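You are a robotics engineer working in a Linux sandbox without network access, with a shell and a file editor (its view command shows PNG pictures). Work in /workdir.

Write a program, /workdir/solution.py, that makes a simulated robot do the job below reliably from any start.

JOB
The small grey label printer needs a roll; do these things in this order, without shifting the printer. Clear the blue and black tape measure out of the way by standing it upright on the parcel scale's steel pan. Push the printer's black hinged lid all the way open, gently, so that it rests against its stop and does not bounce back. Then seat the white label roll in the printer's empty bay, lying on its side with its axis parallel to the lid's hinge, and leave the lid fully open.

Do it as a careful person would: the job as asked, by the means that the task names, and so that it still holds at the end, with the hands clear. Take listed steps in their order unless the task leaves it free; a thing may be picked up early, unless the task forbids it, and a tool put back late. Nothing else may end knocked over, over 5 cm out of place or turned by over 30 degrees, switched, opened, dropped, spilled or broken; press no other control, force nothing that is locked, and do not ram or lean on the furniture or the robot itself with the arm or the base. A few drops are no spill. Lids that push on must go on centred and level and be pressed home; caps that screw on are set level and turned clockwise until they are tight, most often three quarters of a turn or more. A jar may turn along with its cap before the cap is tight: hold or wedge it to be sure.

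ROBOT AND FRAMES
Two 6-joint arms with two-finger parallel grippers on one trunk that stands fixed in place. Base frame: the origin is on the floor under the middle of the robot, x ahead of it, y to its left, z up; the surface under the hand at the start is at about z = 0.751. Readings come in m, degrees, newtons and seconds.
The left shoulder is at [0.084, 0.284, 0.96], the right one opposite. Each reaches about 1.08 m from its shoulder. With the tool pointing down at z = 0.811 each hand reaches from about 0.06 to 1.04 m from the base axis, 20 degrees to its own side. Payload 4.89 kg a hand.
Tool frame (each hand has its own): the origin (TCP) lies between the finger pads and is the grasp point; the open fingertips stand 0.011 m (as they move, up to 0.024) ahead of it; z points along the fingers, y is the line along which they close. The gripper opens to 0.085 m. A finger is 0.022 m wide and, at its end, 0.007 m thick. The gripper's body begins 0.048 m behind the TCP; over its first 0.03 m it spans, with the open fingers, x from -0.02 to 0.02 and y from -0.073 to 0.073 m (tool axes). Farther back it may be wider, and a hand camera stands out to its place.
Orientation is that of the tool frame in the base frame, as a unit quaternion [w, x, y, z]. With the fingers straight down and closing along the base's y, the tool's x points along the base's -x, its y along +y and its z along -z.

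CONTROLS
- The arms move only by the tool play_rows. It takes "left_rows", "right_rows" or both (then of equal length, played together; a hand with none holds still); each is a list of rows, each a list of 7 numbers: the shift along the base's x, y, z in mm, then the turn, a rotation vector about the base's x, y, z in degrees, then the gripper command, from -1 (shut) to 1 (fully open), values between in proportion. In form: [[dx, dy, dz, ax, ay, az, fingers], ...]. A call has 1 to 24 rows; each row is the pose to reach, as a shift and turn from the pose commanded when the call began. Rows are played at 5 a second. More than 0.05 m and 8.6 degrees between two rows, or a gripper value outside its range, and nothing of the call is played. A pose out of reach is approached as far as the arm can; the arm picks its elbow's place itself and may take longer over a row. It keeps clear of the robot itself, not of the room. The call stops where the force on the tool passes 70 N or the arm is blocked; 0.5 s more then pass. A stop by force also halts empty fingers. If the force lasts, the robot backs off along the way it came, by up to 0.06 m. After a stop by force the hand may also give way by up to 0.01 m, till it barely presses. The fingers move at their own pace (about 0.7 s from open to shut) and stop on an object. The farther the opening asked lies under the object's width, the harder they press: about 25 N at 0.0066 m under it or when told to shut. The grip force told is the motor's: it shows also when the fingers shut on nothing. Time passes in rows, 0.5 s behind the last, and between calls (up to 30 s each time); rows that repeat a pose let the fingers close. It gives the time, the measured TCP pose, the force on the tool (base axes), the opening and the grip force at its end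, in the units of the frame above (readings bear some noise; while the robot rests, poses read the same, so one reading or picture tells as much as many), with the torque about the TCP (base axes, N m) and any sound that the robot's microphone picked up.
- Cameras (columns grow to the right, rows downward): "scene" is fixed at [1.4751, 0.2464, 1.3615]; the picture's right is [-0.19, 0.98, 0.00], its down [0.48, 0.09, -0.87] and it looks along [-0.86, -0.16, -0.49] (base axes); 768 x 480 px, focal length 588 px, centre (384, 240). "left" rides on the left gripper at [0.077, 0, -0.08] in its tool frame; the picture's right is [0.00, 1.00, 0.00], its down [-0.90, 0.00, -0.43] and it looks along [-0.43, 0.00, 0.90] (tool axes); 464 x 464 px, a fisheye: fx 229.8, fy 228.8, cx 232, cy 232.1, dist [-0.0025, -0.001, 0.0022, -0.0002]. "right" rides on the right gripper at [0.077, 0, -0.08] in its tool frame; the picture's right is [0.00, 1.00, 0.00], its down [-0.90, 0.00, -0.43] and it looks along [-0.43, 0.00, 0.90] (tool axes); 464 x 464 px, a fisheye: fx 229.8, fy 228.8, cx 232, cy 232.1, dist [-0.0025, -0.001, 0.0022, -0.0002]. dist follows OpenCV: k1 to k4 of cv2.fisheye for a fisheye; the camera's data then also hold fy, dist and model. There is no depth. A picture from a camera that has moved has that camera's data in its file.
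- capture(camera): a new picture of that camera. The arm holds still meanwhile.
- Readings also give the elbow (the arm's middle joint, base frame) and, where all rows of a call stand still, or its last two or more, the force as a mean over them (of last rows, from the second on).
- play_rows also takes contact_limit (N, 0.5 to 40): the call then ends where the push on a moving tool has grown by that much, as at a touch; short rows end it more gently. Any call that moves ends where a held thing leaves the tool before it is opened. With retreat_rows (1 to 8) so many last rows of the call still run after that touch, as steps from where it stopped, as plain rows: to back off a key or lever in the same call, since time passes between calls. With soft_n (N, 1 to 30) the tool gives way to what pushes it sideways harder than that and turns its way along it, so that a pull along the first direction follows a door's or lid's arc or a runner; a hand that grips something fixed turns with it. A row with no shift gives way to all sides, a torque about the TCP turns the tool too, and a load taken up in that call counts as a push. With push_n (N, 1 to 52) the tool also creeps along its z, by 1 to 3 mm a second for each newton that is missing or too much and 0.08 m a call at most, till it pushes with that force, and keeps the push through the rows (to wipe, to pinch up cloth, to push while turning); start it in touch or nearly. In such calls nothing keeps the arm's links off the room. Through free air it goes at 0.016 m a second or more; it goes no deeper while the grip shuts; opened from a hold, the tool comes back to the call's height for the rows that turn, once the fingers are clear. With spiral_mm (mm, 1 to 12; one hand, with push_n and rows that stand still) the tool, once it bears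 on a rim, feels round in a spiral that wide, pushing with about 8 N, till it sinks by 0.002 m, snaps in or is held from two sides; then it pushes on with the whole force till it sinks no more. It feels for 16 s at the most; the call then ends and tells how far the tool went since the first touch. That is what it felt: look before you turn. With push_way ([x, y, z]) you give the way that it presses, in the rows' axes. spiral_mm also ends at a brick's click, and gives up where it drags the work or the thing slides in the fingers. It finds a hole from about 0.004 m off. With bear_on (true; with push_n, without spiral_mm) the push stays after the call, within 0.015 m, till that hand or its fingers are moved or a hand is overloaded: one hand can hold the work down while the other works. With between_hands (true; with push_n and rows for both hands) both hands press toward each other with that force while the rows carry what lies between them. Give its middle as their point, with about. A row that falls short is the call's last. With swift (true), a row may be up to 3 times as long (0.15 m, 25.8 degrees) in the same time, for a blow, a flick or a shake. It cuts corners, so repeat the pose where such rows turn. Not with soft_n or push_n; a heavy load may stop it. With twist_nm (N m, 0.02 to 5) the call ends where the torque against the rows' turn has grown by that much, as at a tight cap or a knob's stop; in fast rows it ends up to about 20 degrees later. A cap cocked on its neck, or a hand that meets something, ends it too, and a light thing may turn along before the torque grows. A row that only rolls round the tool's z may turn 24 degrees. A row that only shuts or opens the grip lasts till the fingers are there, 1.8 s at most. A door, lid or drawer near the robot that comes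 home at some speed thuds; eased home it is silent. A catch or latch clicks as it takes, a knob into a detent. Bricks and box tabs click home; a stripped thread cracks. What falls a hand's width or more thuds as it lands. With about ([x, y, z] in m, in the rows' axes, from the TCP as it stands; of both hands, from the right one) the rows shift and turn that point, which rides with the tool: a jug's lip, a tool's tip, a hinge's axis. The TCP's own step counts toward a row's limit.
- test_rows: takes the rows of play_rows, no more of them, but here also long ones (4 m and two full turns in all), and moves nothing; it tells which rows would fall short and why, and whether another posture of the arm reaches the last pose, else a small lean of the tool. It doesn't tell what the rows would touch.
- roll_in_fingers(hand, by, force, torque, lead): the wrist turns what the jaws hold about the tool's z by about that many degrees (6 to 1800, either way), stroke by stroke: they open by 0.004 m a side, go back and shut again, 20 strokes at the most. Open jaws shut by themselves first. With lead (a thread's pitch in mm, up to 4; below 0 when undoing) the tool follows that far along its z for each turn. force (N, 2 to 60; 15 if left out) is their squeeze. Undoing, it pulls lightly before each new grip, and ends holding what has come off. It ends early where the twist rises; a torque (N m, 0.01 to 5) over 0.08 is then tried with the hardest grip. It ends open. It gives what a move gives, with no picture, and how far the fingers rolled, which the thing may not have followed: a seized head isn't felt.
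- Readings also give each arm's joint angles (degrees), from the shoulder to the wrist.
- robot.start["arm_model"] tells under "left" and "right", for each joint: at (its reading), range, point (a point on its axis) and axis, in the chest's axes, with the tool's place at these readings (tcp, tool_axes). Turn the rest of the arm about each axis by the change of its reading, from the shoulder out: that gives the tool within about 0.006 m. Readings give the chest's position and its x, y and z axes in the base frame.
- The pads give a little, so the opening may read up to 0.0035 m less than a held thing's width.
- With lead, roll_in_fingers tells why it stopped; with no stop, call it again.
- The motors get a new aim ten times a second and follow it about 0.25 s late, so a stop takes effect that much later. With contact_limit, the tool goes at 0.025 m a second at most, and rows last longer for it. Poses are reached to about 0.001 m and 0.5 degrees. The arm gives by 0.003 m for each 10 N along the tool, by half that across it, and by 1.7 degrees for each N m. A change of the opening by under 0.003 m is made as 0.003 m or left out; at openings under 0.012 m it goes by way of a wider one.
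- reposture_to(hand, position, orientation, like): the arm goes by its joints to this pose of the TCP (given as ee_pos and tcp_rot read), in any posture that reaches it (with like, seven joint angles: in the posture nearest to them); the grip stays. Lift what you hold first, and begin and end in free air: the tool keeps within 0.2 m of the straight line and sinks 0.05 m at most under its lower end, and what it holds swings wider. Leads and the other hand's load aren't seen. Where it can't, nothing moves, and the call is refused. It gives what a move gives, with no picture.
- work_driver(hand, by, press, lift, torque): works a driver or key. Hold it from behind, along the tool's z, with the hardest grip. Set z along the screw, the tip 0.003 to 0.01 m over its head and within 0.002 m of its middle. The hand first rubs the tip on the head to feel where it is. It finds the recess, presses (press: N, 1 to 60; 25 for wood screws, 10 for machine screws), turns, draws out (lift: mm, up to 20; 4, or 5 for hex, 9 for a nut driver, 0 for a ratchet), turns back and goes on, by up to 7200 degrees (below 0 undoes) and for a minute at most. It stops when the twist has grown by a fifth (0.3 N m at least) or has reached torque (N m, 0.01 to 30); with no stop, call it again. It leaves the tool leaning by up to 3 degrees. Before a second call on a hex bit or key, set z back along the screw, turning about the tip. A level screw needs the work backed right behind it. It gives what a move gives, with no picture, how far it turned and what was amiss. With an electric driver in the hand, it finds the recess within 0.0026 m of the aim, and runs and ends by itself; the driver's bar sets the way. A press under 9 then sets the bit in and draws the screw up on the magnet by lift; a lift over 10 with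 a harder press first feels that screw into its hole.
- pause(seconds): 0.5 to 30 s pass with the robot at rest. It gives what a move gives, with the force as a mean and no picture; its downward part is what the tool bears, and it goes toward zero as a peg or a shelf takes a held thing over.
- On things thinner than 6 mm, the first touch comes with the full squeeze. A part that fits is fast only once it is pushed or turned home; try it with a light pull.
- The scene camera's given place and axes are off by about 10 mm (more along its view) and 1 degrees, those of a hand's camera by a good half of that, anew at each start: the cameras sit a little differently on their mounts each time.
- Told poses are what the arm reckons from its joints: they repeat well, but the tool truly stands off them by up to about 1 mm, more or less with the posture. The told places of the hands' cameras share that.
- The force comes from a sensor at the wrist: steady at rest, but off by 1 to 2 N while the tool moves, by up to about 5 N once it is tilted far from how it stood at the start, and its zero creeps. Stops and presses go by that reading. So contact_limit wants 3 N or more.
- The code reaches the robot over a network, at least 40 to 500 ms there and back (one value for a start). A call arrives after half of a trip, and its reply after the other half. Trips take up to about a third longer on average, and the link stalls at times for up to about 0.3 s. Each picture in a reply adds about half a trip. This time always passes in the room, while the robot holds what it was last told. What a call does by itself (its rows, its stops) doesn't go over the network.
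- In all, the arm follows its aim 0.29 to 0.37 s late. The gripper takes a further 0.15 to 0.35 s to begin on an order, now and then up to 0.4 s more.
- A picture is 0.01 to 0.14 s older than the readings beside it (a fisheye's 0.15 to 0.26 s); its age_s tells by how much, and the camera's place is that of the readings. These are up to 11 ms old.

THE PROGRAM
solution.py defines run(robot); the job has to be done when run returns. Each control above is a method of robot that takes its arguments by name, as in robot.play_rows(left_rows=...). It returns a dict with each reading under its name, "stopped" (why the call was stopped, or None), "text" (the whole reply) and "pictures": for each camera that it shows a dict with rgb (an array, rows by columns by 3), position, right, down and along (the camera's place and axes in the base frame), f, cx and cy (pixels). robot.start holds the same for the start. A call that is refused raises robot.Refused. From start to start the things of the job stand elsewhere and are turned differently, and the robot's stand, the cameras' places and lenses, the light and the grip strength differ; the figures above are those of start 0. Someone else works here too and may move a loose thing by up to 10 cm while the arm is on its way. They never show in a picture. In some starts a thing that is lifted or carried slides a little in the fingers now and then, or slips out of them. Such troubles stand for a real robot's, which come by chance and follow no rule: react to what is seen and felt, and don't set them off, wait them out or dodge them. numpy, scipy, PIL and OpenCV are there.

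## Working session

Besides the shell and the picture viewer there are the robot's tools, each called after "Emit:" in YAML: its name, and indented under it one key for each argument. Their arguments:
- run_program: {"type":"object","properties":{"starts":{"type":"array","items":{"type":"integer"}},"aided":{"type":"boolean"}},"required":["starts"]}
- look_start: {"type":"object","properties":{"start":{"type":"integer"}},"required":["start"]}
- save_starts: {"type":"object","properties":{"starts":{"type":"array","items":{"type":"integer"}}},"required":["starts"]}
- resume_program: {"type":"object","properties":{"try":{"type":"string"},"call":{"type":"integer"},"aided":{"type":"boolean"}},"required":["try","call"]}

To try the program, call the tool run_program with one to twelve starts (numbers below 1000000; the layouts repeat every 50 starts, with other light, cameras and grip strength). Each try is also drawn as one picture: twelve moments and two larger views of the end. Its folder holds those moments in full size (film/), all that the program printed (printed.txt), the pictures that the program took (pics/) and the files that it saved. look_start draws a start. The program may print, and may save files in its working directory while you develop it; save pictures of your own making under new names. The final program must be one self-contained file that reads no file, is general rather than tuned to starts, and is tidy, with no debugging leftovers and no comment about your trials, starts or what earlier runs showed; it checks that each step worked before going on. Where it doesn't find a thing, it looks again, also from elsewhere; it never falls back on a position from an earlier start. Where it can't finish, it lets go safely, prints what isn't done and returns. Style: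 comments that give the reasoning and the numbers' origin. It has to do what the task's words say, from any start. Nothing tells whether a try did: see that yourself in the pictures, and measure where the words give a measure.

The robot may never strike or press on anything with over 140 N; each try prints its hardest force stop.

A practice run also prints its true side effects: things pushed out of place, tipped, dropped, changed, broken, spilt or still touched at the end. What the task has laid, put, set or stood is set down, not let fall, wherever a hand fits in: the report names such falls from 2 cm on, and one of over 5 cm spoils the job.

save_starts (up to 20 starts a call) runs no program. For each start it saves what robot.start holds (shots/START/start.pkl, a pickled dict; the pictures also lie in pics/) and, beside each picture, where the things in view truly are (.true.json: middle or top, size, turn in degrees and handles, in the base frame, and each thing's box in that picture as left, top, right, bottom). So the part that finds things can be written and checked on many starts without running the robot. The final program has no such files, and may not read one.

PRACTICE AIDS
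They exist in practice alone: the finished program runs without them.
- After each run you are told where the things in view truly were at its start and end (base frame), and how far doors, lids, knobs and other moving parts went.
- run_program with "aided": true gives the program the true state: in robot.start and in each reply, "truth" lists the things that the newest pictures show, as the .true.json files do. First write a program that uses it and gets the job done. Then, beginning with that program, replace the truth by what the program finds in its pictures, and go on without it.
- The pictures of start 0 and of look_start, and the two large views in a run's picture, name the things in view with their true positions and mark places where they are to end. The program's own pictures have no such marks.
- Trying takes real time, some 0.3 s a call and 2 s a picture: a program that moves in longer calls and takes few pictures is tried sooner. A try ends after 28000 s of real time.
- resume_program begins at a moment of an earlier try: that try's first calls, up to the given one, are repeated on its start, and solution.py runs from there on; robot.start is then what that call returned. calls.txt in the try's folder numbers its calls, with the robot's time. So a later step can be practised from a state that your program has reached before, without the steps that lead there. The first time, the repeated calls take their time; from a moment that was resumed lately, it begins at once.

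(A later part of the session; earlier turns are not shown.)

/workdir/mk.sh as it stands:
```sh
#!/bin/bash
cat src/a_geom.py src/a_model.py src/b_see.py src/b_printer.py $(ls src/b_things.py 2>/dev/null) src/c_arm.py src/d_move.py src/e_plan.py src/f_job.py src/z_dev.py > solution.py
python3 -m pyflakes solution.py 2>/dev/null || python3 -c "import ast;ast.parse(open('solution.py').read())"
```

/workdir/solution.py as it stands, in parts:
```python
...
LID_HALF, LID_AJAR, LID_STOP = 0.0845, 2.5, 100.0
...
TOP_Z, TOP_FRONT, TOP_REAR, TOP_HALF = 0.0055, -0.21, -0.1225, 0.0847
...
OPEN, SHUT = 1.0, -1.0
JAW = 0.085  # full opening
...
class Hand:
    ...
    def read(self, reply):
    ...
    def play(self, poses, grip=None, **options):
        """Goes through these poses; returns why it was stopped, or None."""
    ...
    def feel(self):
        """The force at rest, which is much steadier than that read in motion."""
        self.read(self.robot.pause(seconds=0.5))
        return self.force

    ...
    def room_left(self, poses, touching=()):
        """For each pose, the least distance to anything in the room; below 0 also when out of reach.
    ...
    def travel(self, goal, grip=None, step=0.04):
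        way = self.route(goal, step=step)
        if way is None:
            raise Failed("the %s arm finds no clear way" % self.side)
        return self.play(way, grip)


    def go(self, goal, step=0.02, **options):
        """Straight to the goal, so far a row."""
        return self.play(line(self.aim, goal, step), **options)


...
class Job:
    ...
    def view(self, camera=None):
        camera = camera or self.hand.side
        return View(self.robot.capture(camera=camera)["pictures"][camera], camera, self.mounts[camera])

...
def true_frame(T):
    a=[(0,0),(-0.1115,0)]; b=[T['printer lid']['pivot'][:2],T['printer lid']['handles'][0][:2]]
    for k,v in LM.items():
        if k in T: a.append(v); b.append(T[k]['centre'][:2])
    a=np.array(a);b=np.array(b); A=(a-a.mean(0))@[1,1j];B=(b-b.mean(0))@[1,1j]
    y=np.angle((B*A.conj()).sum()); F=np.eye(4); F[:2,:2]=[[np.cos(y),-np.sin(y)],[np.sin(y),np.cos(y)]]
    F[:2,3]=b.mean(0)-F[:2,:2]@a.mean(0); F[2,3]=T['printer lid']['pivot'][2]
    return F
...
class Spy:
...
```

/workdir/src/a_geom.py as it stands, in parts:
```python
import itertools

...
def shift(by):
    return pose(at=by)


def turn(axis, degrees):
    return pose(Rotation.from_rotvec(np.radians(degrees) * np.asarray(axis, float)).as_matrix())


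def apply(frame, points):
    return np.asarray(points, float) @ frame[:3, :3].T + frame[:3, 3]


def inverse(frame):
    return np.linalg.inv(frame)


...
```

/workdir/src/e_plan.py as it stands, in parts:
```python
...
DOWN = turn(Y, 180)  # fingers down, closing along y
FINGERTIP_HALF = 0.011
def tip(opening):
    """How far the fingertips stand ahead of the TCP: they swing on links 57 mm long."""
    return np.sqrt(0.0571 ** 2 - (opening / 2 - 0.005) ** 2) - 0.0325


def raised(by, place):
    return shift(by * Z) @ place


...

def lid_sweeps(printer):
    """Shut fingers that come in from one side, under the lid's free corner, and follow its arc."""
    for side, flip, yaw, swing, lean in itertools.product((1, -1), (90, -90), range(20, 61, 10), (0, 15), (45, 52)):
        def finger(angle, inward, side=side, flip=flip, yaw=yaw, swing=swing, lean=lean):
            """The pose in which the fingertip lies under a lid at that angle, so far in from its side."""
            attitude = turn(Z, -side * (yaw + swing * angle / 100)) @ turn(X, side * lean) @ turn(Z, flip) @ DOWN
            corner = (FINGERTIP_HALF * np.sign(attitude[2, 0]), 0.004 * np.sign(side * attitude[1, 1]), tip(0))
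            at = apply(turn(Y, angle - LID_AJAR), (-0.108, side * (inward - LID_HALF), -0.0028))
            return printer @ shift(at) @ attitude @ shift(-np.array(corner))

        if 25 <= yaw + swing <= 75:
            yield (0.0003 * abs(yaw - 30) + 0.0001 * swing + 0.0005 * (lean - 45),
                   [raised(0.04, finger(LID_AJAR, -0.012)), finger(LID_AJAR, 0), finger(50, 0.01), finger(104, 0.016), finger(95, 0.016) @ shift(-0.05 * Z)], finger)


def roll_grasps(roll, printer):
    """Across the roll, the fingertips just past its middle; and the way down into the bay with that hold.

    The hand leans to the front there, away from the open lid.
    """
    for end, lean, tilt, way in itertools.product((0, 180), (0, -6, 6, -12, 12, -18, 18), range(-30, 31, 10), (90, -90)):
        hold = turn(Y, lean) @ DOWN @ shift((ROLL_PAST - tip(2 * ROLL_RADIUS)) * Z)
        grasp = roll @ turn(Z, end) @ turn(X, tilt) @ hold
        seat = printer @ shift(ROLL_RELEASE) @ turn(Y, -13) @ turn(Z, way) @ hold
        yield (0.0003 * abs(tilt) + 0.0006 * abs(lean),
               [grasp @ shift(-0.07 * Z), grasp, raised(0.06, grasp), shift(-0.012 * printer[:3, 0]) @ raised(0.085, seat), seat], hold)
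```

Emit:
run_program:
  starts: [22,51,4,35,5,37,8,27]
  aided: true

```text
start 22: the program ran to its end; ended at 179 s after 80 calls; force stops 0; side effects: none; picture: runs/018_start22/film.png
truly, at the start (base frame, m): tape measure middle [0.876, 0.316, 0.909], turned -85.0 degrees; scale platter top [0.851, -0.018, 0.812], turned -85.0 degrees; printer lid middle [0.874, 0.316, 0.87], turned to -0.0 degrees (shut 0.0, open 100.0); label roll middle [0.516, 0.035, 0.791], turned -142.0 degrees; bench lamp switch middle [0.481, 0.518, 1.145], turned to 8.0 degrees (shut -8.0, open 8.0); daylight lamp box middle [0.581, -0.253, 0.864], turned -85.0 degrees; print button middle [0.758, 0.35, 0.879], slid to -0.0 (shut 0.0, open 0.003); printer switch middle [0.766, 0.261, 0.879], turned to -8.0 degrees (shut -8.0, open 8.0); short carton flap middle [0.836, -0.286, 1.049], turned to 120.0 degrees (shut 0.0, open 120.0); cleaning rag middle [0.367, 0.391, 0.753], its own corners [[0.224, 0.425, 0.752], [0.226, 0.422, 0.754], [0.479, 0.48, 0.754], [0.479, 0.482, 0.752]], 52% lying open; tare button middle [0.694, -0.094, 0.8], slid to -0.0 (shut 0.0, open 0.003); daylight lamp box middle [0.591, -0.388, 0.864], turned -80.0 degrees
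truly, at the end (base frame, m): tape measure middle [0.85, -0.018, 0.846], turned -165.0 degrees; scale platter top [0.851, -0.018, 0.812], turned -85.0 degrees; printer lid middle [0.947, 0.322, 0.93], turned to 100.0 degrees (shut 0.0, open 100.0); label roll middle [0.871, 0.312, 0.811], turned -85.0 degrees; printer switch middle [0.766, 0.261, 0.879], turned to -8.0 degrees (shut -8.0, open 8.0); print button middle [0.758, 0.35, 0.879], slid to -0.0 (shut 0.0, open 0.003); label printer middle [0.792, 0.308, 0.815], turned -85.0 degrees; label printer plug middle [0.795, 0.547, 0.824], turned 5.0 degrees; label printer cord middle [0.82, 0.46, 0.762]; long carton flap middle [0.712, -0.563, 1.054], turned to 120.0 degrees (shut 0.0, open 120.0); daylight lamp box middle [0.606, -0.522, 0.864], turned -89.0 degrees; parcel scale middle [0.821, -0.02, 0.783], turned -85.0 degrees; daylight lamp box middle [0.591, -0.388, 0.864], turned -80.0 degrees; long carton flap middle [1.092, -0.066, 0.999], turned to -0.2 degrees (shut 0.0, open 120.0)
truly, parts that move: printer lid turns from 0 (shut) to 100 (open) degrees: -0 at the start, -0 to 100 on the way, 100 at the end; bench lamp switch turns from -8 (shut) to 8 (open) degrees: 8 at the start, 8 to 8 on the way, 8 at the end; print button slides from 0 (shut) to 3 (open) mm: -0 at the start, -0 to -0 on the way, -0 at the end; printer switch turns from -8 (shut) to 8 (open) degrees: -8 at the start, -8 to -8 on the way, -8 at the end; short carton flap turns from 0 (shut) to 120 (open) degrees: 120 at the start, 120 to 120 on the way, 120 at the end; tare button slides from 0 (shut) to 3 (open) mm: -0 at the start, -0 to -0 on the way, -0 at the end; long carton flap turns from 0 (shut) to 120 (open) degrees: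 120 at the start, 120 to 120 on the way, 120 at the end; long carton flap turns from 0 (shut) to 120 (open) degrees: 120 at the start, 120 to 120 on the way, 120 at the end

start 51: the program ran to its end; ended at 162 s after 77 calls; force stops 0; side effects: none; picture: runs/018_start51/film.png
truly, at the start (base frame, m): tape measure middle [0.872, 0.262, 0.905], turned -88.0 degrees; scale platter top [0.83, -0.07, 0.808], turned -88.0 degrees; printer lid middle [0.871, 0.262, 0.866], turned to -0.0 degrees (shut 0.0, open 100.0); label roll middle [0.457, -0.162, 0.787], turned 20.0 degrees; bench lamp switch middle [0.489, 0.485, 1.141], turned to 8.0 degrees (shut -8.0, open 8.0); cleaning rag middle [0.369, 0.364, 0.749], its own corners [[0.227, 0.406, 0.748], [0.229, 0.402, 0.75], [0.485, 0.447, 0.75], [0.485, 0.449, 0.748]], 52% lying open; print button middle [0.756, 0.303, 0.875], slid to -0.0 (shut 0.0, open 0.003); daylight lamp box middle [0.547, -0.291, 0.86], turned -88.0 degrees; printer switch middle [0.759, 0.213, 0.875], turned to -8.0 degrees (shut -8.0, open 8.0); short carton flap middle [0.8, -0.337, 1.045], turned to 120.0 degrees (shut 0.0, open 120.0)
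truly, at the end (base frame, m): tape measure middle [0.831, -0.07, 0.842], turned -168.0 degrees; scale platter top [0.83, -0.07, 0.808], turned -88.0 degrees; printer lid middle [0.943, 0.263, 0.926], turned to 99.8 degrees (shut 0.0, open 100.0); label roll middle [0.866, 0.263, 0.807], turned 92.0 degrees; printer switch middle [0.759, 0.213, 0.875], turned to -8.0 degrees (shut -8.0, open 8.0); print button middle [0.756, 0.302, 0.875], slid to -0.0 (shut 0.0, open 0.003); label printer middle [0.788, 0.258, 0.811], turned -88.0 degrees; long carton flap middle [0.662, -0.607, 1.05], turned to 120.0 degrees (shut 0.0, open 120.0); label printer plug middle [0.804, 0.497, 0.82], turned 2.0 degrees; label printer cord middle [0.824, 0.409, 0.758]; daylight lamp box middle [0.55, -0.426, 0.86], turned -83.0 degrees; daylight lamp box middle [0.558, -0.56, 0.86], turned -92.0 degrees; parcel scale middle [0.8, -0.071, 0.779], turned -88.0 degrees; long carton flap middle [1.068, -0.131, 0.995], turned to -0.2 degrees (shut 0.0, open 120.0); daylight lamp box middle [0.561, -0.69, 0.86], turned -85.0 degrees
truly, parts that move: printer lid turns from 0 (shut) to 100 (open) degrees: -0 at the start, -0 to 100 on the way, 99.8 at the end; bench lamp switch turns from -8 (shut) to 8 (open) degrees: 8 at the start, 8 to 8 on the way, 8 at the end; print button slides from 0 (shut) to 3 (open) mm: -0 at the start, -0 to -0 on the way, -0 at the end; printer switch turns from -8 (shut) to 8 (open) degrees: -8 at the start, -8 to -8 on the way, -8 at the end; short carton flap turns from 0 (shut) to 120 (open) degrees: 120 at the start, 120 to 120 on the way, 120 at the end; long carton flap turns from 0 (shut) to 120 (open) degrees: 120 at the start, 120 to 120 on the way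, 120 at the end; tare button slides from 0 (shut) to 3 (open) mm: -0 at the start, -0 to -0 on the way, -0 at the end; long carton flap turns from 0 (shut) to 120 (open) degrees: 120 at the start, 120 to 120 on the way, 120 at the end

start 4: the program crashed; ended at 25 s after 8 calls; force stops 0; side effects: printer lid was not taken as far as it goes; picture: runs/018_start4/film.png
truly, at the start (base frame, m): tape measure middle [0.944, 0.177, 0.913], turned -85.0 degrees; scale platter top [0.877, -0.225, 0.817], turned 3.0 degrees; printer lid middle [0.942, 0.177, 0.874], turned to -0.0 degrees (shut 0.0, open 100.0); label roll middle [0.51, -0.106, 0.796], turned -164.0 degrees; bench lamp switch middle [0.551, 0.383, 1.149], turned to 8.0 degrees (shut -8.0, open 8.0); cleaning rag middle [0.436, 0.256, 0.757], its own corners [[0.293, 0.291, 0.757], [0.295, 0.288, 0.758], [0.548, 0.344, 0.758], [0.548, 0.346, 0.757]], 52% lying open; daylight lamp box middle [0.644, -0.39, 0.869], turned -85.0 degrees; print button middle [0.826, 0.212, 0.883], slid to -0.0 (shut 0.0, open 0.003)
truly, at the end (base frame, m): tape measure middle [0.944, 0.177, 0.913], turned -85.0 degrees; scale platter top [0.877, -0.225, 0.817], turned 3.0 degrees; printer lid middle [0.942, 0.177, 0.874], turned to -0.0 degrees (shut 0.0, open 100.0); label roll middle [0.51, -0.106, 0.796], turned -164.0 degrees; printer switch middle [0.833, 0.123, 0.883], turned to -8.0 degrees (shut -8.0, open 8.0); print button middle [0.826, 0.212, 0.883], slid to -0.0 (shut 0.0, open 0.003); label printer middle [0.86, 0.17, 0.819], turned -85.0 degrees; label printer cord middle [0.889, 0.322, 0.767]; label printer plug middle [0.865, 0.409, 0.829], turned 5.0 degrees; bench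 lamp switch middle [0.551, 0.383, 1.149], turned to 8.0 degrees (shut -8.0, open 8.0); daylight lamp box middle [0.653, -0.524, 0.869], turned -80.0 degrees; long carton flap middle [0.773, -0.7, 1.058], turned to 120.0 degrees (shut 0.0, open 120.0); daylight lamp box middle [0.644, -0.39, 0.869], turned -85.0 degrees
truly, parts that move: printer lid turns from 0 (shut) to 100 (open) degrees: -0 at the start, -0 to -0 on the way, -0 at the end; bench lamp switch turns from -8 (shut) to 8 (open) degrees: 8 at the start, 8 to 8 on the way, 8 at the end; print button slides from 0 (shut) to 3 (open) mm: -0 at the start, -0 to -0 on the way, -0 at the end; long carton flap turns from 0 (shut) to 120 (open) degrees: 120 at the start, 120 to 120 on the way, 120 at the end; printer switch turns from -8 (shut) to 8 (open) degrees: -8 at the start, -8 to -8 on the way, -8 at the end
Traceback (most recent call last):
  File "solution.py", line 851, in run
    try: job.run()
         ~~~~~~~^^
  File "solution.py", line 790, in run
    self.survey()
    ~~~~~~~~~~~^^
  File "solution.py", line 657, in survey
    views.append(self.look(apply(room.printer, (-0.15, 0, 0)), distance, places, least=0.03 if views else 0.05))
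                 ~~~~~~~~~^^^^^^^^^^^^^^^^^^^^^^^^^^^^^^^^^^^^^^^^^^^^^^^^^^^^^^^^^^^^^^^^^^^^^^^^^^^^^^^^^^^^^
  File "solution.py", line 626, in look
    hand.travel(place)
    ~~~~~~~~~~~^^^^^^^
  File "solution.py", line 491, in travel
    raise Failed("the %s arm finds no clear way" % self.side)
<run_path>.Failed: the left arm finds no clear way

start 35: the program ran to its end; ended at 172 s after 90 calls; force stops 0; side effects: printer lid was not taken as far as it goes; picture: runs/018_start35/film.png
truly, at the start (base frame, m): tape measure middle [0.951, 0.116, 0.909], turned -96.0 degrees; scale platter top [0.861, -0.206, 0.813], turned -96.0 degrees; printer lid middle [0.949, 0.116, 0.87], turned to -0.0 degrees (shut 0.0, open 100.0); label roll middle [0.368, 0.038, 0.792], turned 78.0 degrees; bench lamp switch middle [0.604, 0.392, 1.145], turned to 8.0 degrees (shut -8.0, open 8.0); daylight lamp box middle [0.549, -0.384, 0.865], turned -96.0 degrees; short carton flap middle [0.793, -0.466, 1.049], turned to 120.0 degrees (shut 0.0, open 120.0); cleaning rag middle [0.467, 0.29, 0.753], its own corners [[0.333, 0.351, 0.753], [0.334, 0.348, 0.754], [0.593, 0.355, 0.754], [0.594, 0.357, 0.753]], 52% lying open; tare button middle [0.691, -0.25, 0.8], slid to -0.0 (shut 0.0, open 0.003); daylight lamp box middle [0.533, -0.518, 0.865], turned -91.0 degrees; scale switch middle [0.684, -0.315, 0.8], turned to 8.0 degrees (shut -8.0, open 8.0); print button middle [0.841, 0.173, 0.879], slid to -0.0 (shut 0.0, open 0.003)
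truly, at the end (base frame, m): tape measure middle [0.821, -0.111, 0.846], turned 164.0 degrees; scale platter top [0.861, -0.206, 0.813], turned -96.0 degrees; printer lid middle [0.958, 0.127, 0.87], turned to -0.0 degrees (shut 0.0, open 100.0); label roll middle [0.948, 0.118, 0.915], turned 85.0 degrees; printer switch middle [0.844, 0.084, 0.879], turned to -8.0 degrees (shut -8.0, open 8.0); print button middle [0.846, 0.174, 0.879], slid to -0.0 (shut 0.0, open 0.003); label printer middle [0.876, 0.129, 0.815], turned -91.0 degrees; long carton flap middle [0.617, -0.713, 1.054], turned to 120.0 degrees (shut 0.0, open 120.0); label printer cord middle [0.923, 0.273, 0.762]; label printer plug middle [0.917, 0.359, 0.825], turned -6.0 degrees; daylight lamp box middle [0.533, -0.518, 0.865], turned -91.0 degrees; parcel scale middle [0.831, -0.203, 0.784], turned -96.0 degrees; daylight lamp box middle [0.549, -0.384, 0.865], turned -96.0 degrees; bench lamp switch middle [0.604, 0.392, 1.145], turned to 8.0 degrees (shut -8.0, open 8.0); daylight lamp box middle [0.521, -0.652, 0.865], turned -100.0 degrees; short carton flap middle [0.793, -0.466, 1.049], turned to 120.0 degrees (shut 0.0, open 120.0)
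truly, parts that move: printer lid turns from 0 (shut) to 100 (open) degrees: -0 at the start, -0 to 29.1 on the way, -0 at the end; bench lamp switch turns from -8 (shut) to 8 (open) degrees: 8 at the start, 8 to 8 on the way, 8 at the end; short carton flap turns from 0 (shut) to 120 (open) degrees: 120 at the start, 120 to 120 on the way, 120 at the end; tare button slides from 0 (shut) to 3 (open) mm: -0 at the start, -0 to -0 on the way, -0 at the end; scale switch turns from -8 (shut) to 8 (open) degrees: 8 at the start, 8 to 8 on the way, 8 at the end; print button slides from 0 (shut) to 3 (open) mm: -0 at the start, -0 to -0 on the way, -0 at the end; long carton flap turns from 0 (shut) to 120 (open) degrees: 120 at the start, 120 to 120 on the way, 120 at the end; printer switch turns from -8 (shut) to 8 (open) degrees: -8 at the start, -8 to -8 on the way, -8 at the end

start 5: the program ran to its end; ended at 185 s after 89 calls; force stops 0; side effects: none; picture: runs/018_start5/film.png
truly, at the start (base frame, m): tape measure middle [0.923, 0.067, 0.91], turned -97.0 degrees; scale platter top [0.804, -0.328, 0.813], turned -100.0 degrees; printer lid middle [0.921, 0.067, 0.871], turned to -0.0 degrees (shut 0.0, open 100.0); label roll middle [0.341, -0.079, 0.792], turned -104.0 degrees; bench lamp switch middle [0.579, 0.347, 1.146], turned to 8.0 degrees (shut -8.0, open 8.0); daylight lamp box middle [0.517, -0.429, 0.865], turned -97.0 degrees; short carton flap middle [0.759, -0.514, 1.05], turned to 120.0 degrees (shut 0.0, open 120.0); tare button middle [0.632, -0.362, 0.801], slid to -0.0 (shut 0.0, open 0.003); print button middle [0.814, 0.125, 0.88], slid to -0.0 (shut 0.0, open 0.003)
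truly, at the end (base frame, m): tape measure middle [0.772, -0.232, 0.847], turned 140.0 degrees; scale platter top [0.804, -0.328, 0.813], turned -100.0 degrees; printer lid middle [0.992, 0.076, 0.932], turned to 89.8 degrees (shut 0.0, open 100.0); label roll middle [0.926, 0.078, 0.838], turned -92.0 degrees; printer switch middle [0.816, 0.036, 0.88], turned to -8.0 degrees (shut -8.0, open 8.0); print button middle [0.818, 0.126, 0.88], slid to -0.0 (shut 0.0, open 0.003); label printer middle [0.848, 0.08, 0.816], turned -92.0 degrees; label printer cord middle [0.896, 0.224, 0.763]; label printer plug middle [0.891, 0.31, 0.825], turned -7.0 degrees; long carton flap middle [0.581, -0.759, 1.055], turned to 120.0 degrees (shut 0.0, open 120.0); daylight lamp box middle [0.499, -0.563, 0.865], turned -92.0 degrees; short carton flap middle [0.759, -0.514, 1.05], turned to 120.0 degrees (shut 0.0, open 120.0); daylight lamp box middle [0.517, -0.429, 0.865], turned -97.0 degrees; daylight lamp box middle [0.486, -0.697, 0.865], turned -101.0 degrees; long carton flap middle [1.056, -0.351, 1.0], turned to -0.2 degrees (shut 0.0, open 120.0)
truly, parts that move: printer lid turns from 0 (shut) to 100 (open) degrees: -0 at the start, -0 to 89.8 on the way, 89.8 at the end; bench lamp switch turns from -8 (shut) to 8 (open) degrees: 8 at the start, 8 to 8 on the way, 8 at the end; short carton flap turns from 0 (shut) to 120 (open) degrees: 120 at the start, 120 to 120 on the way, 120 at the end; tare button slides from 0 (shut) to 3 (open) mm: -0 at the start, -0 to -0 on the way, -0 at the end; print button slides from 0 (shut) to 3 (open) mm: -0 at the start, -0 to -0 on the way, -0 at the end; long carton flap turns from 0 (shut) to 120 (open) degrees: 120 at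 the start, 120 to 120 on the way, 120 at the end; printer switch turns from -8 (shut) to 8 (open) degrees: -8 at the start, -8 to -8 on the way, -8 at the end; scale switch turns from -8 (shut) to 8 (open) degrees: 8 at the start, 8 to 8 on the way, 8 at the end

start 37: the program ran to its end; ended at 175 s after 79 calls; force stops 0; side effects: none; picture: runs/018_start37/film.png
truly, at the start (base frame, m): tape measure middle [0.883, 0.117, 0.904], turned -94.0 degrees; scale platter top [0.754, -0.13, 0.808], turned -11.0 degrees; printer lid middle [0.882, 0.117, 0.865], turned to -0.0 degrees (shut 0.0, open 100.0); label roll middle [0.366, 0.095, 0.787], turned 7.0 degrees; bench lamp switch middle [0.526, 0.38, 1.14], turned to 8.0 degrees (shut -8.0, open 8.0); print button middle [0.772, 0.17, 0.874], slid to -0.0 (shut 0.0, open 0.003); cleaning rag middle [0.393, 0.273, 0.748], its own corners [[0.257, 0.329, 0.748], [0.259, 0.326, 0.749], [0.517, 0.343, 0.749], [0.518, 0.344, 0.748]], 52% lying open; daylight lamp box middle [0.5, -0.398, 0.86], turned -94.0 degrees
truly, at the end (base frame, m): tape measure middle [0.754, -0.13, 0.841], turned -151.0 degrees; scale platter top [0.754, -0.13, 0.808], turned -11.0 degrees; printer lid middle [0.953, 0.108, 0.926], turned to 100.0 degrees (shut 0.0, open 100.0); label roll middle [0.877, 0.119, 0.806], turned 85.0 degrees; printer switch middle [0.764, 0.08, 0.874], turned to -8.0 degrees (shut -8.0, open 8.0); print button middle [0.772, 0.17, 0.874], slid to -0.0 (shut 0.0, open 0.003); label printer middle [0.799, 0.122, 0.81], turned -95.0 degrees; long carton flap middle [0.581, -0.724, 1.049], turned to 120.0 degrees (shut 0.0, open 120.0); label printer cord middle [0.852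, 0.267, 0.758]; label printer plug middle [0.84, 0.358, 0.82], turned -4.0 degrees; parcel scale middle [0.748, -0.159, 0.779], turned -11.0 degrees; short carton flap middle [0.747, -0.471, 1.044], turned to 120.0 degrees (shut 0.0, open 120.0); daylight lamp box middle [0.489, -0.532, 0.86], turned -89.0 degrees; daylight lamp box middle [0.5, -0.398, 0.86], turned -94.0 degrees; daylight lamp box middle [0.483, -0.667, 0.86], turned -98.0 degrees; long carton flap middle [1.036, -0.295, 0.994], turned to -0.2 degrees (shut 0.0, open 120.0)
truly, parts that move: printer lid turns from 0 (shut) to 100 (open) degrees: -0 at the start, -0 to 100 on the way, 100 at the end; bench lamp switch turns from -8 (shut) to 8 (open) degrees: 8 at the start, 8 to 8 on the way, 8 at the end; print button slides from 0 (shut) to 3 (open) mm: -0 at the start, -0 to -0 on the way, -0 at the end; printer switch turns from -8 (shut) to 8 (open) degrees: -8 at the start, -8 to -8 on the way, -8 at the end; long carton flap turns from 0 (shut) to 120 (open) degrees: 120 at the start, 120 to 120 on the way, 120 at the end; short carton flap turns from 0 (shut) to 120 (open) degrees: 120 at the start, 120 to 120 on the way, 120 at the end; tare button slides from 0 (shut) to 3 (open) mm: -0 at the start, -0 to -0 on the way, -0 at the end; long carton flap turns from 0 (shut) to 120 (open) degrees: 120 at the start, 120 to 120 on the way, 120 at the end

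start 8: the program ran to its end; ended at 158 s after 74 calls; force stops 0; side effects: none; picture: runs/018_start8/film.png
truly, at the start (base frame, m): tape measure middle [0.849, 0.22, 0.899], turned -87.0 degrees; scale platter top [0.81, -0.113, 0.802], turned -87.0 degrees; printer lid middle [0.847, 0.22, 0.86], turned to -0.0 degrees (shut 0.0, open 100.0); label roll middle [0.42, -0.189, 0.781], turned 61.0 degrees; bench lamp switch middle [0.464, 0.439, 1.135], turned to 8.0 degrees (shut -8.0, open 8.0); daylight lamp box middle [0.529, -0.336, 0.854], turned -87.0 degrees; tare button middle [0.649, -0.182, 0.79], slid to -0.0 (shut 0.0, open 0.003); print button middle [0.732, 0.259, 0.868], slid to -0.0 (shut 0.0, open 0.003); scale switch middle [0.652, -0.247, 0.79], turned to 8.0 degrees (shut -8.0, open 8.0); short carton flap middle [0.783, -0.38, 1.038], turned to 120.0 degrees (shut 0.0, open 120.0); printer switch middle [0.737, 0.169, 0.869], turned to -8.0 degrees (shut -8.0, open 8.0)
truly, at the end (base frame, m): tape measure middle [0.811, -0.113, 0.836], turned -167.0 degrees; scale platter top [0.81, -0.113, 0.802], turned -87.0 degrees; printer lid middle [0.919, 0.215, 0.92], turned to 100.0 degrees (shut 0.0, open 100.0); label roll middle [0.842, 0.219, 0.8], turned -89.0 degrees; printer switch middle [0.733, 0.169, 0.869], turned to -8.0 degrees (shut -8.0, open 8.0); print button middle [0.733, 0.259, 0.868], slid to -0.0 (shut 0.0, open 0.003); label printer middle [0.764, 0.214, 0.805], turned -89.0 degrees; long carton flap middle [0.647, -0.651, 1.043], turned to 120.0 degrees (shut 0.0, open 120.0); label printer cord middle [0.801, 0.364, 0.752]; label printer plug middle [0.778, 0.454, 0.814], turned 3.0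 degrees; parcel scale middle [0.78, -0.114, 0.773], turned -87.0 degrees; daylight lamp box middle [0.534, -0.471, 0.854], turned -82.0 degrees; daylight lamp box middle [0.543, -0.606, 0.854], turned -91.0 degrees; long carton flap middle [1.049, -0.171, 0.989], turned to -0.2 degrees (shut 0.0, open 120.0); short carton flap middle [0.783, -0.38, 1.038], turned to 120.0 degrees (shut 0.0, open 120.0); daylight lamp box middle [0.529, -0.336, 0.854], turned -87.0 degrees
truly, parts that move: printer lid turns from 0 (shut) to 100 (open) degrees: -0 at the start, -0 to 100 on the way, 100 at the end; bench lamp switch turns from -8 (shut) to 8 (open) degrees: 8 at the start, 8 to 8 on the way, 8 at the end; tare button slides from 0 (shut) to 3 (open) mm: -0 at the start, -0 to -0 on the way, -0 at the end; print button slides from 0 (shut) to 3 (open) mm: -0 at the start, -0 to -0 on the way, -0 at the end; scale switch turns from -8 (shut) to 8 (open) degrees: 8 at the start, 8 to 8 on the way, 8 at the end; short carton flap turns from 0 (shut) to 120 (open) degrees: 120 at the start, 120 to 120 on the way, 120 at the end; printer switch turns from -8 (shut) to 8 (open) degrees: -8 at the start, -8 to -8 on the way, -8 at the end; long carton flap turns from 0 (shut) to 120 (open) degrees: 120 at the start, 120 to 120 on the way, 120 at the end

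start 27: the program ran to its end; ended at 149 s after 72 calls; force stops 0; side effects: none; picture: runs/018_start27/film.png
truly, at the start (base frame, m): tape measure middle [0.851, 0.139, 0.917], turned -91.0 degrees; scale platter top [0.702, -0.11, 0.82], turned 2.0 degrees; printer lid middle [0.849, 0.139, 0.878], turned to -0.0 degrees (shut 0.0, open 100.0); label roll middle [0.476, 0.118, 0.799], turned -127.0 degrees; bench lamp switch middle [0.482, 0.385, 1.153], turned to 8.0 degrees (shut -8.0, open 8.0); short carton flap middle [0.743, -0.454, 1.057], turned to 120.0 degrees (shut 0.0, open 120.0); daylight lamp box middle [0.493, -0.393, 0.872], turned -91.0 degrees; parcel scale middle [0.703, -0.14, 0.791], turned 2.0 degrees; print button middle [0.737, 0.187, 0.887], slid to -0.0 (shut 0.0, open 0.003); printer switch middle [0.735, 0.097, 0.887], turned to -8.0 degrees (shut -8.0, open 8.0); tare button middle [0.77, -0.272, 0.808], slid to -0.0 (shut 0.0, open 0.003)
truly, at the end (base frame, m): tape measure middle [0.703, -0.11, 0.854], turned -139.0 degrees; scale platter top [0.702, -0.11, 0.82], turned 2.0 degrees; printer lid middle [0.921, 0.132, 0.938], turned to 100.0 degrees (shut 0.0, open 100.0); label roll middle [0.844, 0.14, 0.818], turned -93.0 degrees; printer switch middle [0.733, 0.097, 0.887], turned to -8.0 degrees (shut -8.0, open 8.0); print button middle [0.737, 0.187, 0.887], slid to -0.0 (shut 0.0, open 0.003); label printer middle [0.766, 0.14, 0.823], turned -93.0 degrees; long carton flap middle [0.588, -0.715, 1.062], turned to 120.0 degrees (shut 0.0, open 120.0); label printer cord middle [0.813, 0.287, 0.77]; parcel scale middle [0.703, -0.14, 0.791], turned 2.0 degrees; label printer plug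 middle [0.797, 0.378, 0.832], turned -1.0 degrees; short carton flap middle [0.743, -0.454, 1.057], turned to 120.0 degrees (shut 0.0, open 120.0); daylight lamp box middle [0.488, -0.528, 0.872], turned -86.0 degrees; daylight lamp box middle [0.493, -0.393, 0.872], turned -91.0 degrees; daylight lamp box middle [0.488, -0.663, 0.872], turned -95.0 degrees; long carton flap middle [1.023, -0.265, 1.007], turned to -0.2 degrees (shut 0.0, open 120.0)
truly, parts that move: printer lid turns from 0 (shut) to 100 (open) degrees: -0 at the start, -0 to 100 on the way, 100 at the end; bench lamp switch turns from -8 (shut) to 8 (open) degrees: 8 at the start, 8 to 8 on the way, 8 at the end; short carton flap turns from 0 (shut) to 120 (open) degrees: 120 at the start, 120 to 120 on the way, 120 at the end; print button slides from 0 (shut) to 3 (open) mm: -0 at the start, -0 to -0 on the way, -0 at the end; printer switch turns from -8 (shut) to 8 (open) degrees: -8 at the start, -8 to -8 on the way, -8 at the end; tare button slides from 0 (shut) to 3 (open) mm: -0 at the start, -0 to -0 on the way, -0 at the end; long carton flap turns from 0 (shut) to 120 (open) degrees: 120 at the start, 120 to 120 on the way, 120 at the end; long carton flap turns from 0 (shut) to 120 (open) degrees: 120 at the start, 120 to 120 on the way, 120 at the end
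```

```bash
cd /workdir && for s in 35 5 8 27; do echo "== $s"; grep survey runs/018_start$s/notes.txt | tail -1; grep -v -E "survey|first|tape down|end|out|open" runs/018_start$s/notes.txt | cut -c1-150; done; for s in 22 51 37; do echo "== $s"; grep survey runs/018_start$s/notes.txt | tail -1;  grep -E "pinch|rocked|entry|stop|#.* None|arc" runs/018_start$s/notes.txt | cut -c1-150; done
```

```text
== 35
#13 28s survey err at rib [0.3 0.4 2.1] 1.2 mount [-4.8  4.6 -7.2 -4.   2.9 -4.2] 288
#19 40s tape grip lid -0.0 [0. 0. 0.] F [ 0.8 -0.1  2.1] gap 0.0318 25.4
#32 74s touch lid -0.0 [0. 0. 0.] F [-0.4 -0.4  1.2] gap 0.07 0.2 -0.0017
#33 76s pinch lid 0.0 [1. 0. 0.] F [-1.6 -0.3  0.4] gap 0.0605 24.7 [-0.7 -1.2 -0.2]
#34 78s rocked lid 2.5 [ 0. -2.  0.] F [ 3.1 -4.4 -1. ] gap 0.0605 24.9
#35 79s lift lid 3.1 [ 0. -2.  0.] F [ 4.3 -4.  -2.8] gap 0.0605 25.4
#36 81s lift lid 4.1 [-1. -2.  1.] F [ 4.1 -4.2 -3. ] gap 0.0605 24.9
#38 83s away lid 2.6 [ 0. -3.  0.] F [-0.2 -0.5 -0.2] gap 0.0749 0.1
#42 90s entry lid 2.6 [ 0. -3.  0.] F [ 0.2 -1.4 -0.7] gap 0.0 20.0 -0.0039 [ 1 90 60 15 45]
#45 103s arc lid 2.6 [10. 16.  0.] F [ 0.3 -0.5 -0.7] gap 0.0 19.8
#68 134s stop lid 2.6 [10. 16.  0.] F [ 0.  -0.4  0.5] gap 0.0 20.0 105.5
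#80 155s roll grip lid 2.6 [10. 16.  0.] F [-1.1 -0.1 -0.1] gap 0.0801 24.9
   #84 None ['heard: click']
#85 165s seat lid -0.0 [10. 16.  0.] F [-0.1 -0.4 -3.7] gap 0.0791 22.7 0.0529
== 5
#13 30s survey err at rib [ 0.7 -0.1  0.3] 0.18 mount [-5.  -5.8 -5.4  2.6  0.8  2.1] 285
#19 44s tape grip lid -0.0 [0. 0. 0.] F [-0.6  1.4  2.9] gap 0.032 42.8
#31 76s touch lid -0.0 [0. 0. 0.] F [-1.5  0.   0.5] gap 0.0704 0.6 -0.0001
#32 79s pinch lid 0.0 [ 0. -1.  1.] F [ 3.9 -2.8 -0.8] gap 0.0602 42.5 [-0.8  0.3 -0.4]
#33 81s rocked lid 2.5 [-2. -3.  1.] F [-0.9 -0.9 -3.4] gap 0.0605 42.5
#34 83s lift lid 3.3 [-2. -3.  1.] F [-2.1 -0.9 -4.3] gap 0.0605 43.1
#35 84s lift lid 4.3 [-2. -3.  1.] F [-1.4 -0.6 -5.1] gap 0.0605 42.8
#37 87s away lid 2.6 [-3. -5.  0.] F [-3.1  0.4 -2.1] gap 0.0742 0.1
#41 94s entry lid 2.6 [-3. -5.  0.] F [-2.7  0.6 -1.6] gap 0.0 31.6 -0.0041 [ 1 90 60 15 45]
#44 107s arc lid 60.7 [ 8. 18.  0.] F [-3.7  1.2 -1.5] gap 0.0 32.5
#67 141s stop lid 60.7 [ 8. 18.  0.] F [-3.6  1.  -1.7] gap 0.0 32.7 105.5
#79 164s roll grip lid 60.7 [ 8. 18.  0.] F [-0.2  0.3  0.4] gap 0.08 42.0
#84 177s seat lid 87.7 [10. 18.  0.] F [-0.6  0.3 -4.1] gap 0.08 42.1 0.0232
== 8
#13 31s survey err at rib [ 0.5 -0.1  0.4] -0.91 mount [  3.8 -17.9   5.7  -1.    1.8   1.1] 294
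#19 44s tape grip lid -0.0 [0. 0. 0.] F [-1.1 -0.1  0.9] gap 0.032 37.4
#31 72s touch lid -0.0 [0. 0. 0.] F [ 0.5 -0.1  1.3] gap 0.0704 0.5 -0.001
#32 74s pinch lid 0.0 [ 0. -1.  0.] F [ 0.1  0.4 -0.4] gap 0.06 37.5 [ 0.2 -0.1  0.3]
#33 77s rocked lid 2.6 [-1. -5.  1.] F [ 2.6 -3.3 -2.9] gap 0.06 37.4
#34 78s lift lid 3.6 [-1. -6.  1.] F [ 3.1 -2.4 -3.4] gap 0.06 37.5
#35 79s lift lid 4.7 [-1. -6.  1.] F [ 1.3 -1.7 -3.4] gap 0.06 37.4
#37 82s away lid 2.6 [-1. -8.  0.] F [ 0.5  0.2 -1.1] gap 0.074 0.0
#41 90s entry lid 3.3 [-1. -8.  0.] F [-0.4 -0.2 -0.5] gap 0.0 30.8 -0.0007 [  1 -90  40  15  45]
#44 103s arc lid 97.3 [-1. -8.  0.] F [-0.7  0.1 -0.9] gap 0.0 30.7
#51 112s stop lid 100.0 [-1. -8.  0.] F [-3.7 -0.7 -0.8] gap 0.0 30.6 97.5
#63 134s roll grip lid 100.0 [-1. -8.  0.] F [-0.1  0.1  0.6] gap 0.08 38.5
#69 151s seat lid 100.0 [-1. -8.  0.] F [-0.1 -0.1 -4.2] gap 0.08 37.9 0.0022
== 27
#14 38s survey err at rib [0.5 0.6 0.4] 0.36 mount [-8.7 10.7  6.5 -2.6  0.   6.7] 297
#20 50s tape grip lid -0.0 [0. 0. 0.] F [-1.  -0.7  1.7] gap 0.032 32.0
#32 76s touch lid -0.0 [0. 0. 0.] F [0.3 0.6 2.3] gap 0.0704 0.1 -0.0004
#33 78s pinch lid 0.0 [0. 0. 0.] F [-0.3  1.1  1.2] gap 0.06 31.5 [0.3 0.8 1.6]
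#34 80s rocked lid 2.6 [-1. -4.  1.] F [ 4.7 -2.7  1.3] gap 0.06 31.6
#35 82s lift lid 3.4 [-1. -4.  1.] F [ 4.  -2.2  0.1] gap 0.06 31.3
#36 83s lift lid 4.8 [-2. -4.  1.] F [ 3.6 -1.8 -0.5] gap 0.06 31.6
#38 86s away lid 2.6 [-2. -6.  0.] F [1.1 1.1 2.4] gap 0.074 0.0
#42 93s entry lid 2.7 [-2. -6.  0.] F [ 0.2 -0.7  1.9] gap 0.0 24.3 -0.0027 [  1 -90  50   0  45]
#45 106s arc lid 98.3 [-2. -6.  0.] F [-0.6 -0.   2.5] gap 0.0 23.6
#50 112s stop lid 100.0 [-2. -6.  0.] F [-3.   0.   2.1] gap 0.0 23.7 96.5
#62 131s roll grip lid 100.0 [-2. -6.  0.] F [-0.5  0.4  1.2] gap 0.08 31.4
#67 143s seat lid 100.0 [-2. -6.  0.] F [-3.   0.3 -3.9] gap 0.08 31.8 0.0134
== 22
#14 39s survey err at rib [0.3 0.2 0.7] 0.25 mount [ -9.   -6.3 -10.3  -5.1  -2.5  -5.3] 294
#35 91s pinch lid -0.0 [0. 0. 0.] F [ 0.8  2.8 -0.1] gap 0.0605 28.7 [-0.3 -0.2  0.2]
#36 93s rocked lid 2.5 [0. 0. 0.] F [-1.9  2.1  1.4] gap 0.0608 28.7
#44 108s entry lid 2.8 [0. 0. 0.] F [ 0.6  0.1 -0.8] gap 0.0 22.8 0.0012 [ 1 90 40 15 45]
#47 121s arc lid 95.7 [0. 0. 0.] F [-0.2  1.3  0.2] gap 0.0 23.3
#58 138s stop lid 100.0 [0. 0. 0.] F [-3.6  1.3 -0.3] gap 0.0 23.6 99.5
== 51
#13 31s survey err at rib [ 0.3  0.6 -0. ] 0.46 mount [-8.9 -6.5 -9.  -3.   0.4 -6.5] 298
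#32 75s pinch lid 0.0 [0. 0. 0.] F [-0.2 -0.5  0.6] gap 0.0605 27.5 [-0.4 -0.8  0.5]
#33 77s rocked lid 2.5 [0. 0. 1.] F [ 0.6 -2.1  1.6] gap 0.0608 28.0
#41 92s entry lid 2.9 [ 0. -1.  0.] F [-1.4 -2.3  2. ] gap 0.0 22.4 0.0005 [ 1 90 40 15 45]
#44 105s arc lid 95.8 [ 0. -1.  0.] F [-1.6 -1.9  1.6] gap 0.0 23.0
#55 120s stop lid 100.0 [ 0. -1.  0.] F [-6.4  0.9  1.4] gap 0.0 23.1 99.5
== 37
#16 41s survey err at rib [ 0.1 -0.6  0.3] -0.02 mount [-7.1  2.6 -4.5 -1.2 -1.6 -2. ] 294
#36 90s pinch lid 0.0 [0. 0. 0.] F [-1.5  2.4 -0.1] gap 0.0598 43.2 [ 0.3 -0.3  0.3]
#37 92s rocked lid 2.6 [ 0. -3.  0.] F [ 2.8 -3.7 -2.1] gap 0.0605 43.4
#45 107s entry lid 2.7 [-1. -4.  0.] F [ 0.5 -1.7  0.2] gap 0.0 34.0 -0.0017 [ 1 90 50 15 45]
#48 121s arc lid 96.1 [-1. -4.  0.] F [-0.2 -1.4  0.2] gap 0.0 33.5
#57 134s stop lid 100.0 [-1. -4.  0.] F [-2.4 -1.9  0.1] gap 0.0 33.8 98.5
```

```bash
cd /workdir && python3 - <<'E'
s=open('src/e_plan.py').read()
a=s.index('def lid_sweeps'); b=s.index('def roll_grasps')
s=s[:a]+'''def lid_hook(printer, side, flip, yaw, lean, angle, inward):
    """The open gripper astride the lid's side: a corner of the lower fingertip lies under the lid,
    so far in from its edge. As the lid's angle grows the hand rolls, to keep the upper finger off it."""
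    roll = np.interp(angle, (15, 90), (35, -20))
    attitude = turn(Z, -side * yaw) @ turn(X, side * lean) @ turn(Z, side * roll) @ DOWN
    corner = np.array([FINGERTIP_HALF, -side * JAW / 2, tip(JAW)])
    at = apply(turn(Y, angle), (-0.110, side * (inward - LID_HALF), -TOP_Z))
    return printer @ shift(at) @ attitude @ shift(-corner) @ turn(Z, flip)


def lid_sweeps(printer):
    """From either side; the more squarely from the side, the deeper the corner gets into the gap."""
    for side, flip, yaw, lean in itertools.product((1, -1), (0, 180), range(45, 71, 5), (45, 52)):
        hook = functools.partial(lid_hook, printer, side, flip, yaw, lean)
        poses = [raised(0.035, hook(0, -0.012)), hook(0, 0), hook(50, 0.012), hook(103, 0.012), raised(0.035, hook(94, 0.012))]
        yield 0.0005 * (yaw - lean), poses, hook


'''+s[b:]
open('src/e_plan.py','w').write(s)
s=open('src/a_geom.py').read()
s=s.replace("import itertools","import functools\nimport itertools")
open('src/a_geom.py','w').write(s)
E
cat > src/y1.py <<'E'
def run(robot):
    spy=Spy(robot); job=spy.job=Job(spy); h=job.hand; room=job.room
    job.view(); job.view('scene'); spy.T.pop('tape measure',0); spy.T.pop('bench lamp switch',0)
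    F=room.printer=spy.F=true_frame(spy.T); spy.p0=np.array(spy.T['printer lid']['pivot'])
    def st(): t=spy.T['printer lid']; return '%.1f %s F%s'%(t['now'],((t['pivot']-spy.p0)*1000).round(0),((h.force-f0)@F[:3,:3]).round(1))
    f0=h.feel()
    for yaw,lean in ((60,45),(60,52),(70,52),(50,52)):
        hook=functools.partial(lid_hook,F,1,0,yaw,lean)
        print(yaw,lean,h.room_left([raised(0.035,hook(0,-0.012)),hook(0,0),hook(50,0.012),hook(103,0.012)],('printer',)))
        h.travel(raised(0.035,hook(0,-0.012)),OPEN); out=[]
        for a in (-3,0,0.5,1.5,2,1):
            h.go(hook(a,-0.004)); h.go(hook(a,0.006),0.0005,contact_limit=3)
            d=(h.pose-hook(a,0))[:3,3]@F[:3,1]; out.append('%g: %.1f (%.1f)'%(a,d*1000,spy.T['printer lid']['now']))
            if a!=1: h.go(hook(a,-0.004))
        print('  ',*out,sep=' | '); f0=h.feel()
        r=h.play([hook(a,d) for a in np.arange(1.5,14.1,0.7)],contact_limit=5); print('   lift',r,st())
        r=h.go(raised(-0.002,h.aim@shift(0.02*Z)),0.002,contact_limit=4); print('   insert',r,st())
        c=apply(inverse(F)@h.pose,(0.011,-JAW/2,tip(JAW))); d2=c[1]+LID_HALF
        if yaw!=50:
            r=h.play([hook(a,d2) for a in np.arange(8,40,2)],contact_limit=5); print('   arc',r,st(),d2)
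            h.play([hook(a,d2) for a in np.arange(38,7,-2)]); h.go(hook(8,0.002),0.002); h.go(hook(1,0.002),0.002); h.go(hook(1,-0.012)); h.go(raised(0.035,h.aim)); print('   back',st())
    for a0,a1 in ((8,40),(40,70),(70,93)):
        r=h.play([hook(a,d2) for a in np.arange(a0,a1,2)],contact_limit=5); print('   arc',a1,r,st(),d2)
E
./mk.sh; cat src/y1.py >> solution.py
```

```text
(no output)
```

Emit:
resume_program:
  try: "018_start35"
  call: 38
  aided: true

```text
start 35: the program ran to its end; ended at 295 s after 108 calls; force stops 0; side effects: printer lid was not taken as far as it goes; picture: runs/019_start35/film.png
truly, at the start (base frame, m): tape measure middle [0.951, 0.116, 0.909], turned -96.0 degrees; scale platter top [0.861, -0.206, 0.813], turned -96.0 degrees; printer lid middle [0.949, 0.116, 0.87], turned to -0.0 degrees (shut 0.0, open 100.0); label roll middle [0.368, 0.038, 0.792], turned 78.0 degrees; bench lamp switch middle [0.604, 0.392, 1.145], turned to 8.0 degrees (shut -8.0, open 8.0); daylight lamp box middle [0.549, -0.384, 0.865], turned -96.0 degrees; short carton flap middle [0.793, -0.466, 1.049], turned to 120.0 degrees (shut 0.0, open 120.0); cleaning rag middle [0.467, 0.29, 0.753], its own corners [[0.333, 0.351, 0.753], [0.334, 0.348, 0.754], [0.593, 0.355, 0.754], [0.594, 0.357, 0.753]], 52% lying open; tare button middle [0.691, -0.25, 0.8], slid to -0.0 (shut 0.0, open 0.003); daylight lamp box middle [0.533, -0.518, 0.865], turned -91.0 degrees; scale switch middle [0.684, -0.315, 0.8], turned to 8.0 degrees (shut -8.0, open 8.0); print button middle [0.841, 0.173, 0.879], slid to -0.0 (shut 0.0, open 0.003)
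truly, at the end (base frame, m): tape measure middle [0.821, -0.111, 0.846], turned 164.0 degrees; scale platter top [0.861, -0.206, 0.813], turned -96.0 degrees; printer lid middle [0.985, 0.109, 0.927], turned to 66.7 degrees (shut 0.0, open 100.0); label roll middle [0.368, 0.038, 0.792], turned 78.0 degrees; printer switch middle [0.83, 0.084, 0.879], turned to -8.0 degrees (shut -8.0, open 8.0); print button middle [0.841, 0.173, 0.879], slid to -0.0 (shut 0.0, open 0.003); label printer middle [0.866, 0.124, 0.815], turned -97.0 degrees; long carton flap middle [0.617, -0.713, 1.054], turned to 120.0 degrees (shut 0.0, open 120.0); parcel scale middle [0.831, -0.203, 0.784], turned -96.0 degrees; long carton flap middle [1.088, -0.301, 0.999], turned to -0.2 degrees (shut 0.0, open 120.0); label printer plug middle [0.917, 0.359, 0.825], turned -6.0 degrees; daylight lamp box middle [0.533, -0.518, 0.865], turned -91.0 degrees; daylight lamp box middle [0.549, -0.384, 0.865], turned -96.0 degrees; long carton flap middle [1.206, -0.314, 0.999], turned to -0.2 degrees (shut 0.0, open 120.0); daylight lamp box middle [0.521, -0.652, 0.865], turned -100.0 degrees; short carton flap middle [0.793, -0.466, 1.049], turned to 120.0 degrees (shut 0.0, open 120.0)
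truly, parts that move: printer lid turns from 0 (shut) to 100 (open) degrees: -0 at the start, -0 to 66.7 on the way, 66.7 at the end; bench lamp switch turns from -8 (shut) to 8 (open) degrees: 8 at the start, 8 to 8 on the way, 8 at the end; short carton flap turns from 0 (shut) to 120 (open) degrees: 120 at the start, 120 to 120 on the way, 120 at the end; tare button slides from 0 (shut) to 3 (open) mm: -0 at the start, -0 to -0 on the way, -0 at the end; scale switch turns from -8 (shut) to 8 (open) degrees: 8 at the start, 8 to 8 on the way, 8 at the end; print button slides from 0 (shut) to 3 (open) mm: -0 at the start, -0 to -0 on the way, -0 at the end; long carton flap turns from 0 (shut) to 120 (open) degrees: 120 at the start, 120 to 120 on the way, 120 at the end; printer switch turns from -8 (shut) to 8 (open) degrees: -8 at the start, -8 to -8 on the way, -8 at the end
60 45 [ 0.059   0.0242  0.0632 -0.012 ]
   | -3: 0.2 (2.6) | 0: -0.3 (2.6) | 0.5: 0.7 (2.6) | 1.5: 1.4 (2.6) | 2: 0.9 (2.6) | 1: 1.4 (2.6)
   lift None 14.0 [0. 0. 0.] F[ 0.5 -0.5  0.1]
   insert stopped in row 7 (left hand): the force on the tool changed by as much as was asked; the commanded pose now lies on the row's line, as far along as the tool got 13.0 [0. 0. 0.] F[ 0.3 -0.1  0.1]
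   arc None 39.6 [-1.  0.  0.] F[-0.6 -0.1 -0.5] 0.004375693787102647
   back 2.6 [-1.  0.  0.] F[-0.2  0.5  0.2]
60 52 [ 0.0497  0.0158  0.063  -0.012 ]
   | -3: 0.2 (2.6) | 0: -0.3 (2.6) | 0.5: 0.7 (2.6) | 1.5: 1.6 (2.6) | 2: 1.4 (2.8) | 1: 1.1 (2.6)
   lift None 13.6 [-1.  0.  0.] F[-0.2 -0.6 -1.4]
   insert None 12.4 [-1.  0.  0.] F[-0.5 -1.2 -0.6]
   arc None 41.4 [-1.  0.  0.] F[-0.4  0.2 -1.1] 0.008670384902576309
   back 2.6 [-1.  0.  0.] F[ 0.5 -0.3 -0.5]
70 52 [ 0.0488  0.014   0.0791 -0.012 ]
   | -3: -0.2 (2.6) | 0: -0.3 (2.6) | 0.5: -0.5 (2.6) | 1.5: 0.7 (2.6) | 2: 0.1 (2.6) | 1: 1.2 (2.6)
   lift None 13.9 [-1.  0.  0.] F[-0.4 -1.3 -0.4]
   insert stopped in row 7 (left hand): the force on the tool changed by as much as was asked; the commanded pose now lies on the row's line, as far along as the tool got 13.4 [-1.  0.  0.] F[-1.6 -0.5 -0.2]
   arc None 39.4 [-1. -1.  0.] F[-0.2  0.4 -0.1] 0.0033467049578307095
   back 2.6 [-1. -1.  0.] F[-0.7  0.9 -0.5]
50 52 [ 0.0471  0.017   0.049  -0.012 ]
   | -3: -0.5 (2.6) | 0: -0.1 (2.6) | 0.5: 0.1 (2.6) | 1.5: 1.8 (2.7) | 2: 1.0 (2.7) | 1: 1.7 (2.6)
   lift None 14.1 [-1. -1.  0.] F[-0.6 -0.4 -2.6]
   insert stopped in row 4 (left hand): the force on the tool changed by as much as was asked; the commanded pose now lies on the row's line, as far along as the tool got 14.1 [-1. -1.  0.] F[-0.4 -0.1 -3. ]
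   arc 40 None 39.0 [-1. -1.  0.] F[-2.   0.7 -2.2] 0.0017405424352723575
   arc 70 None 66.2 [-1. -1.  0.] F[-1.3  0.9 -2. ] 0.0017405424352723575
   arc 93 fell short 66.6 [-1. -1.  0.] F[-1.2  0.2 -2. ] 0.0017405424352723575
```

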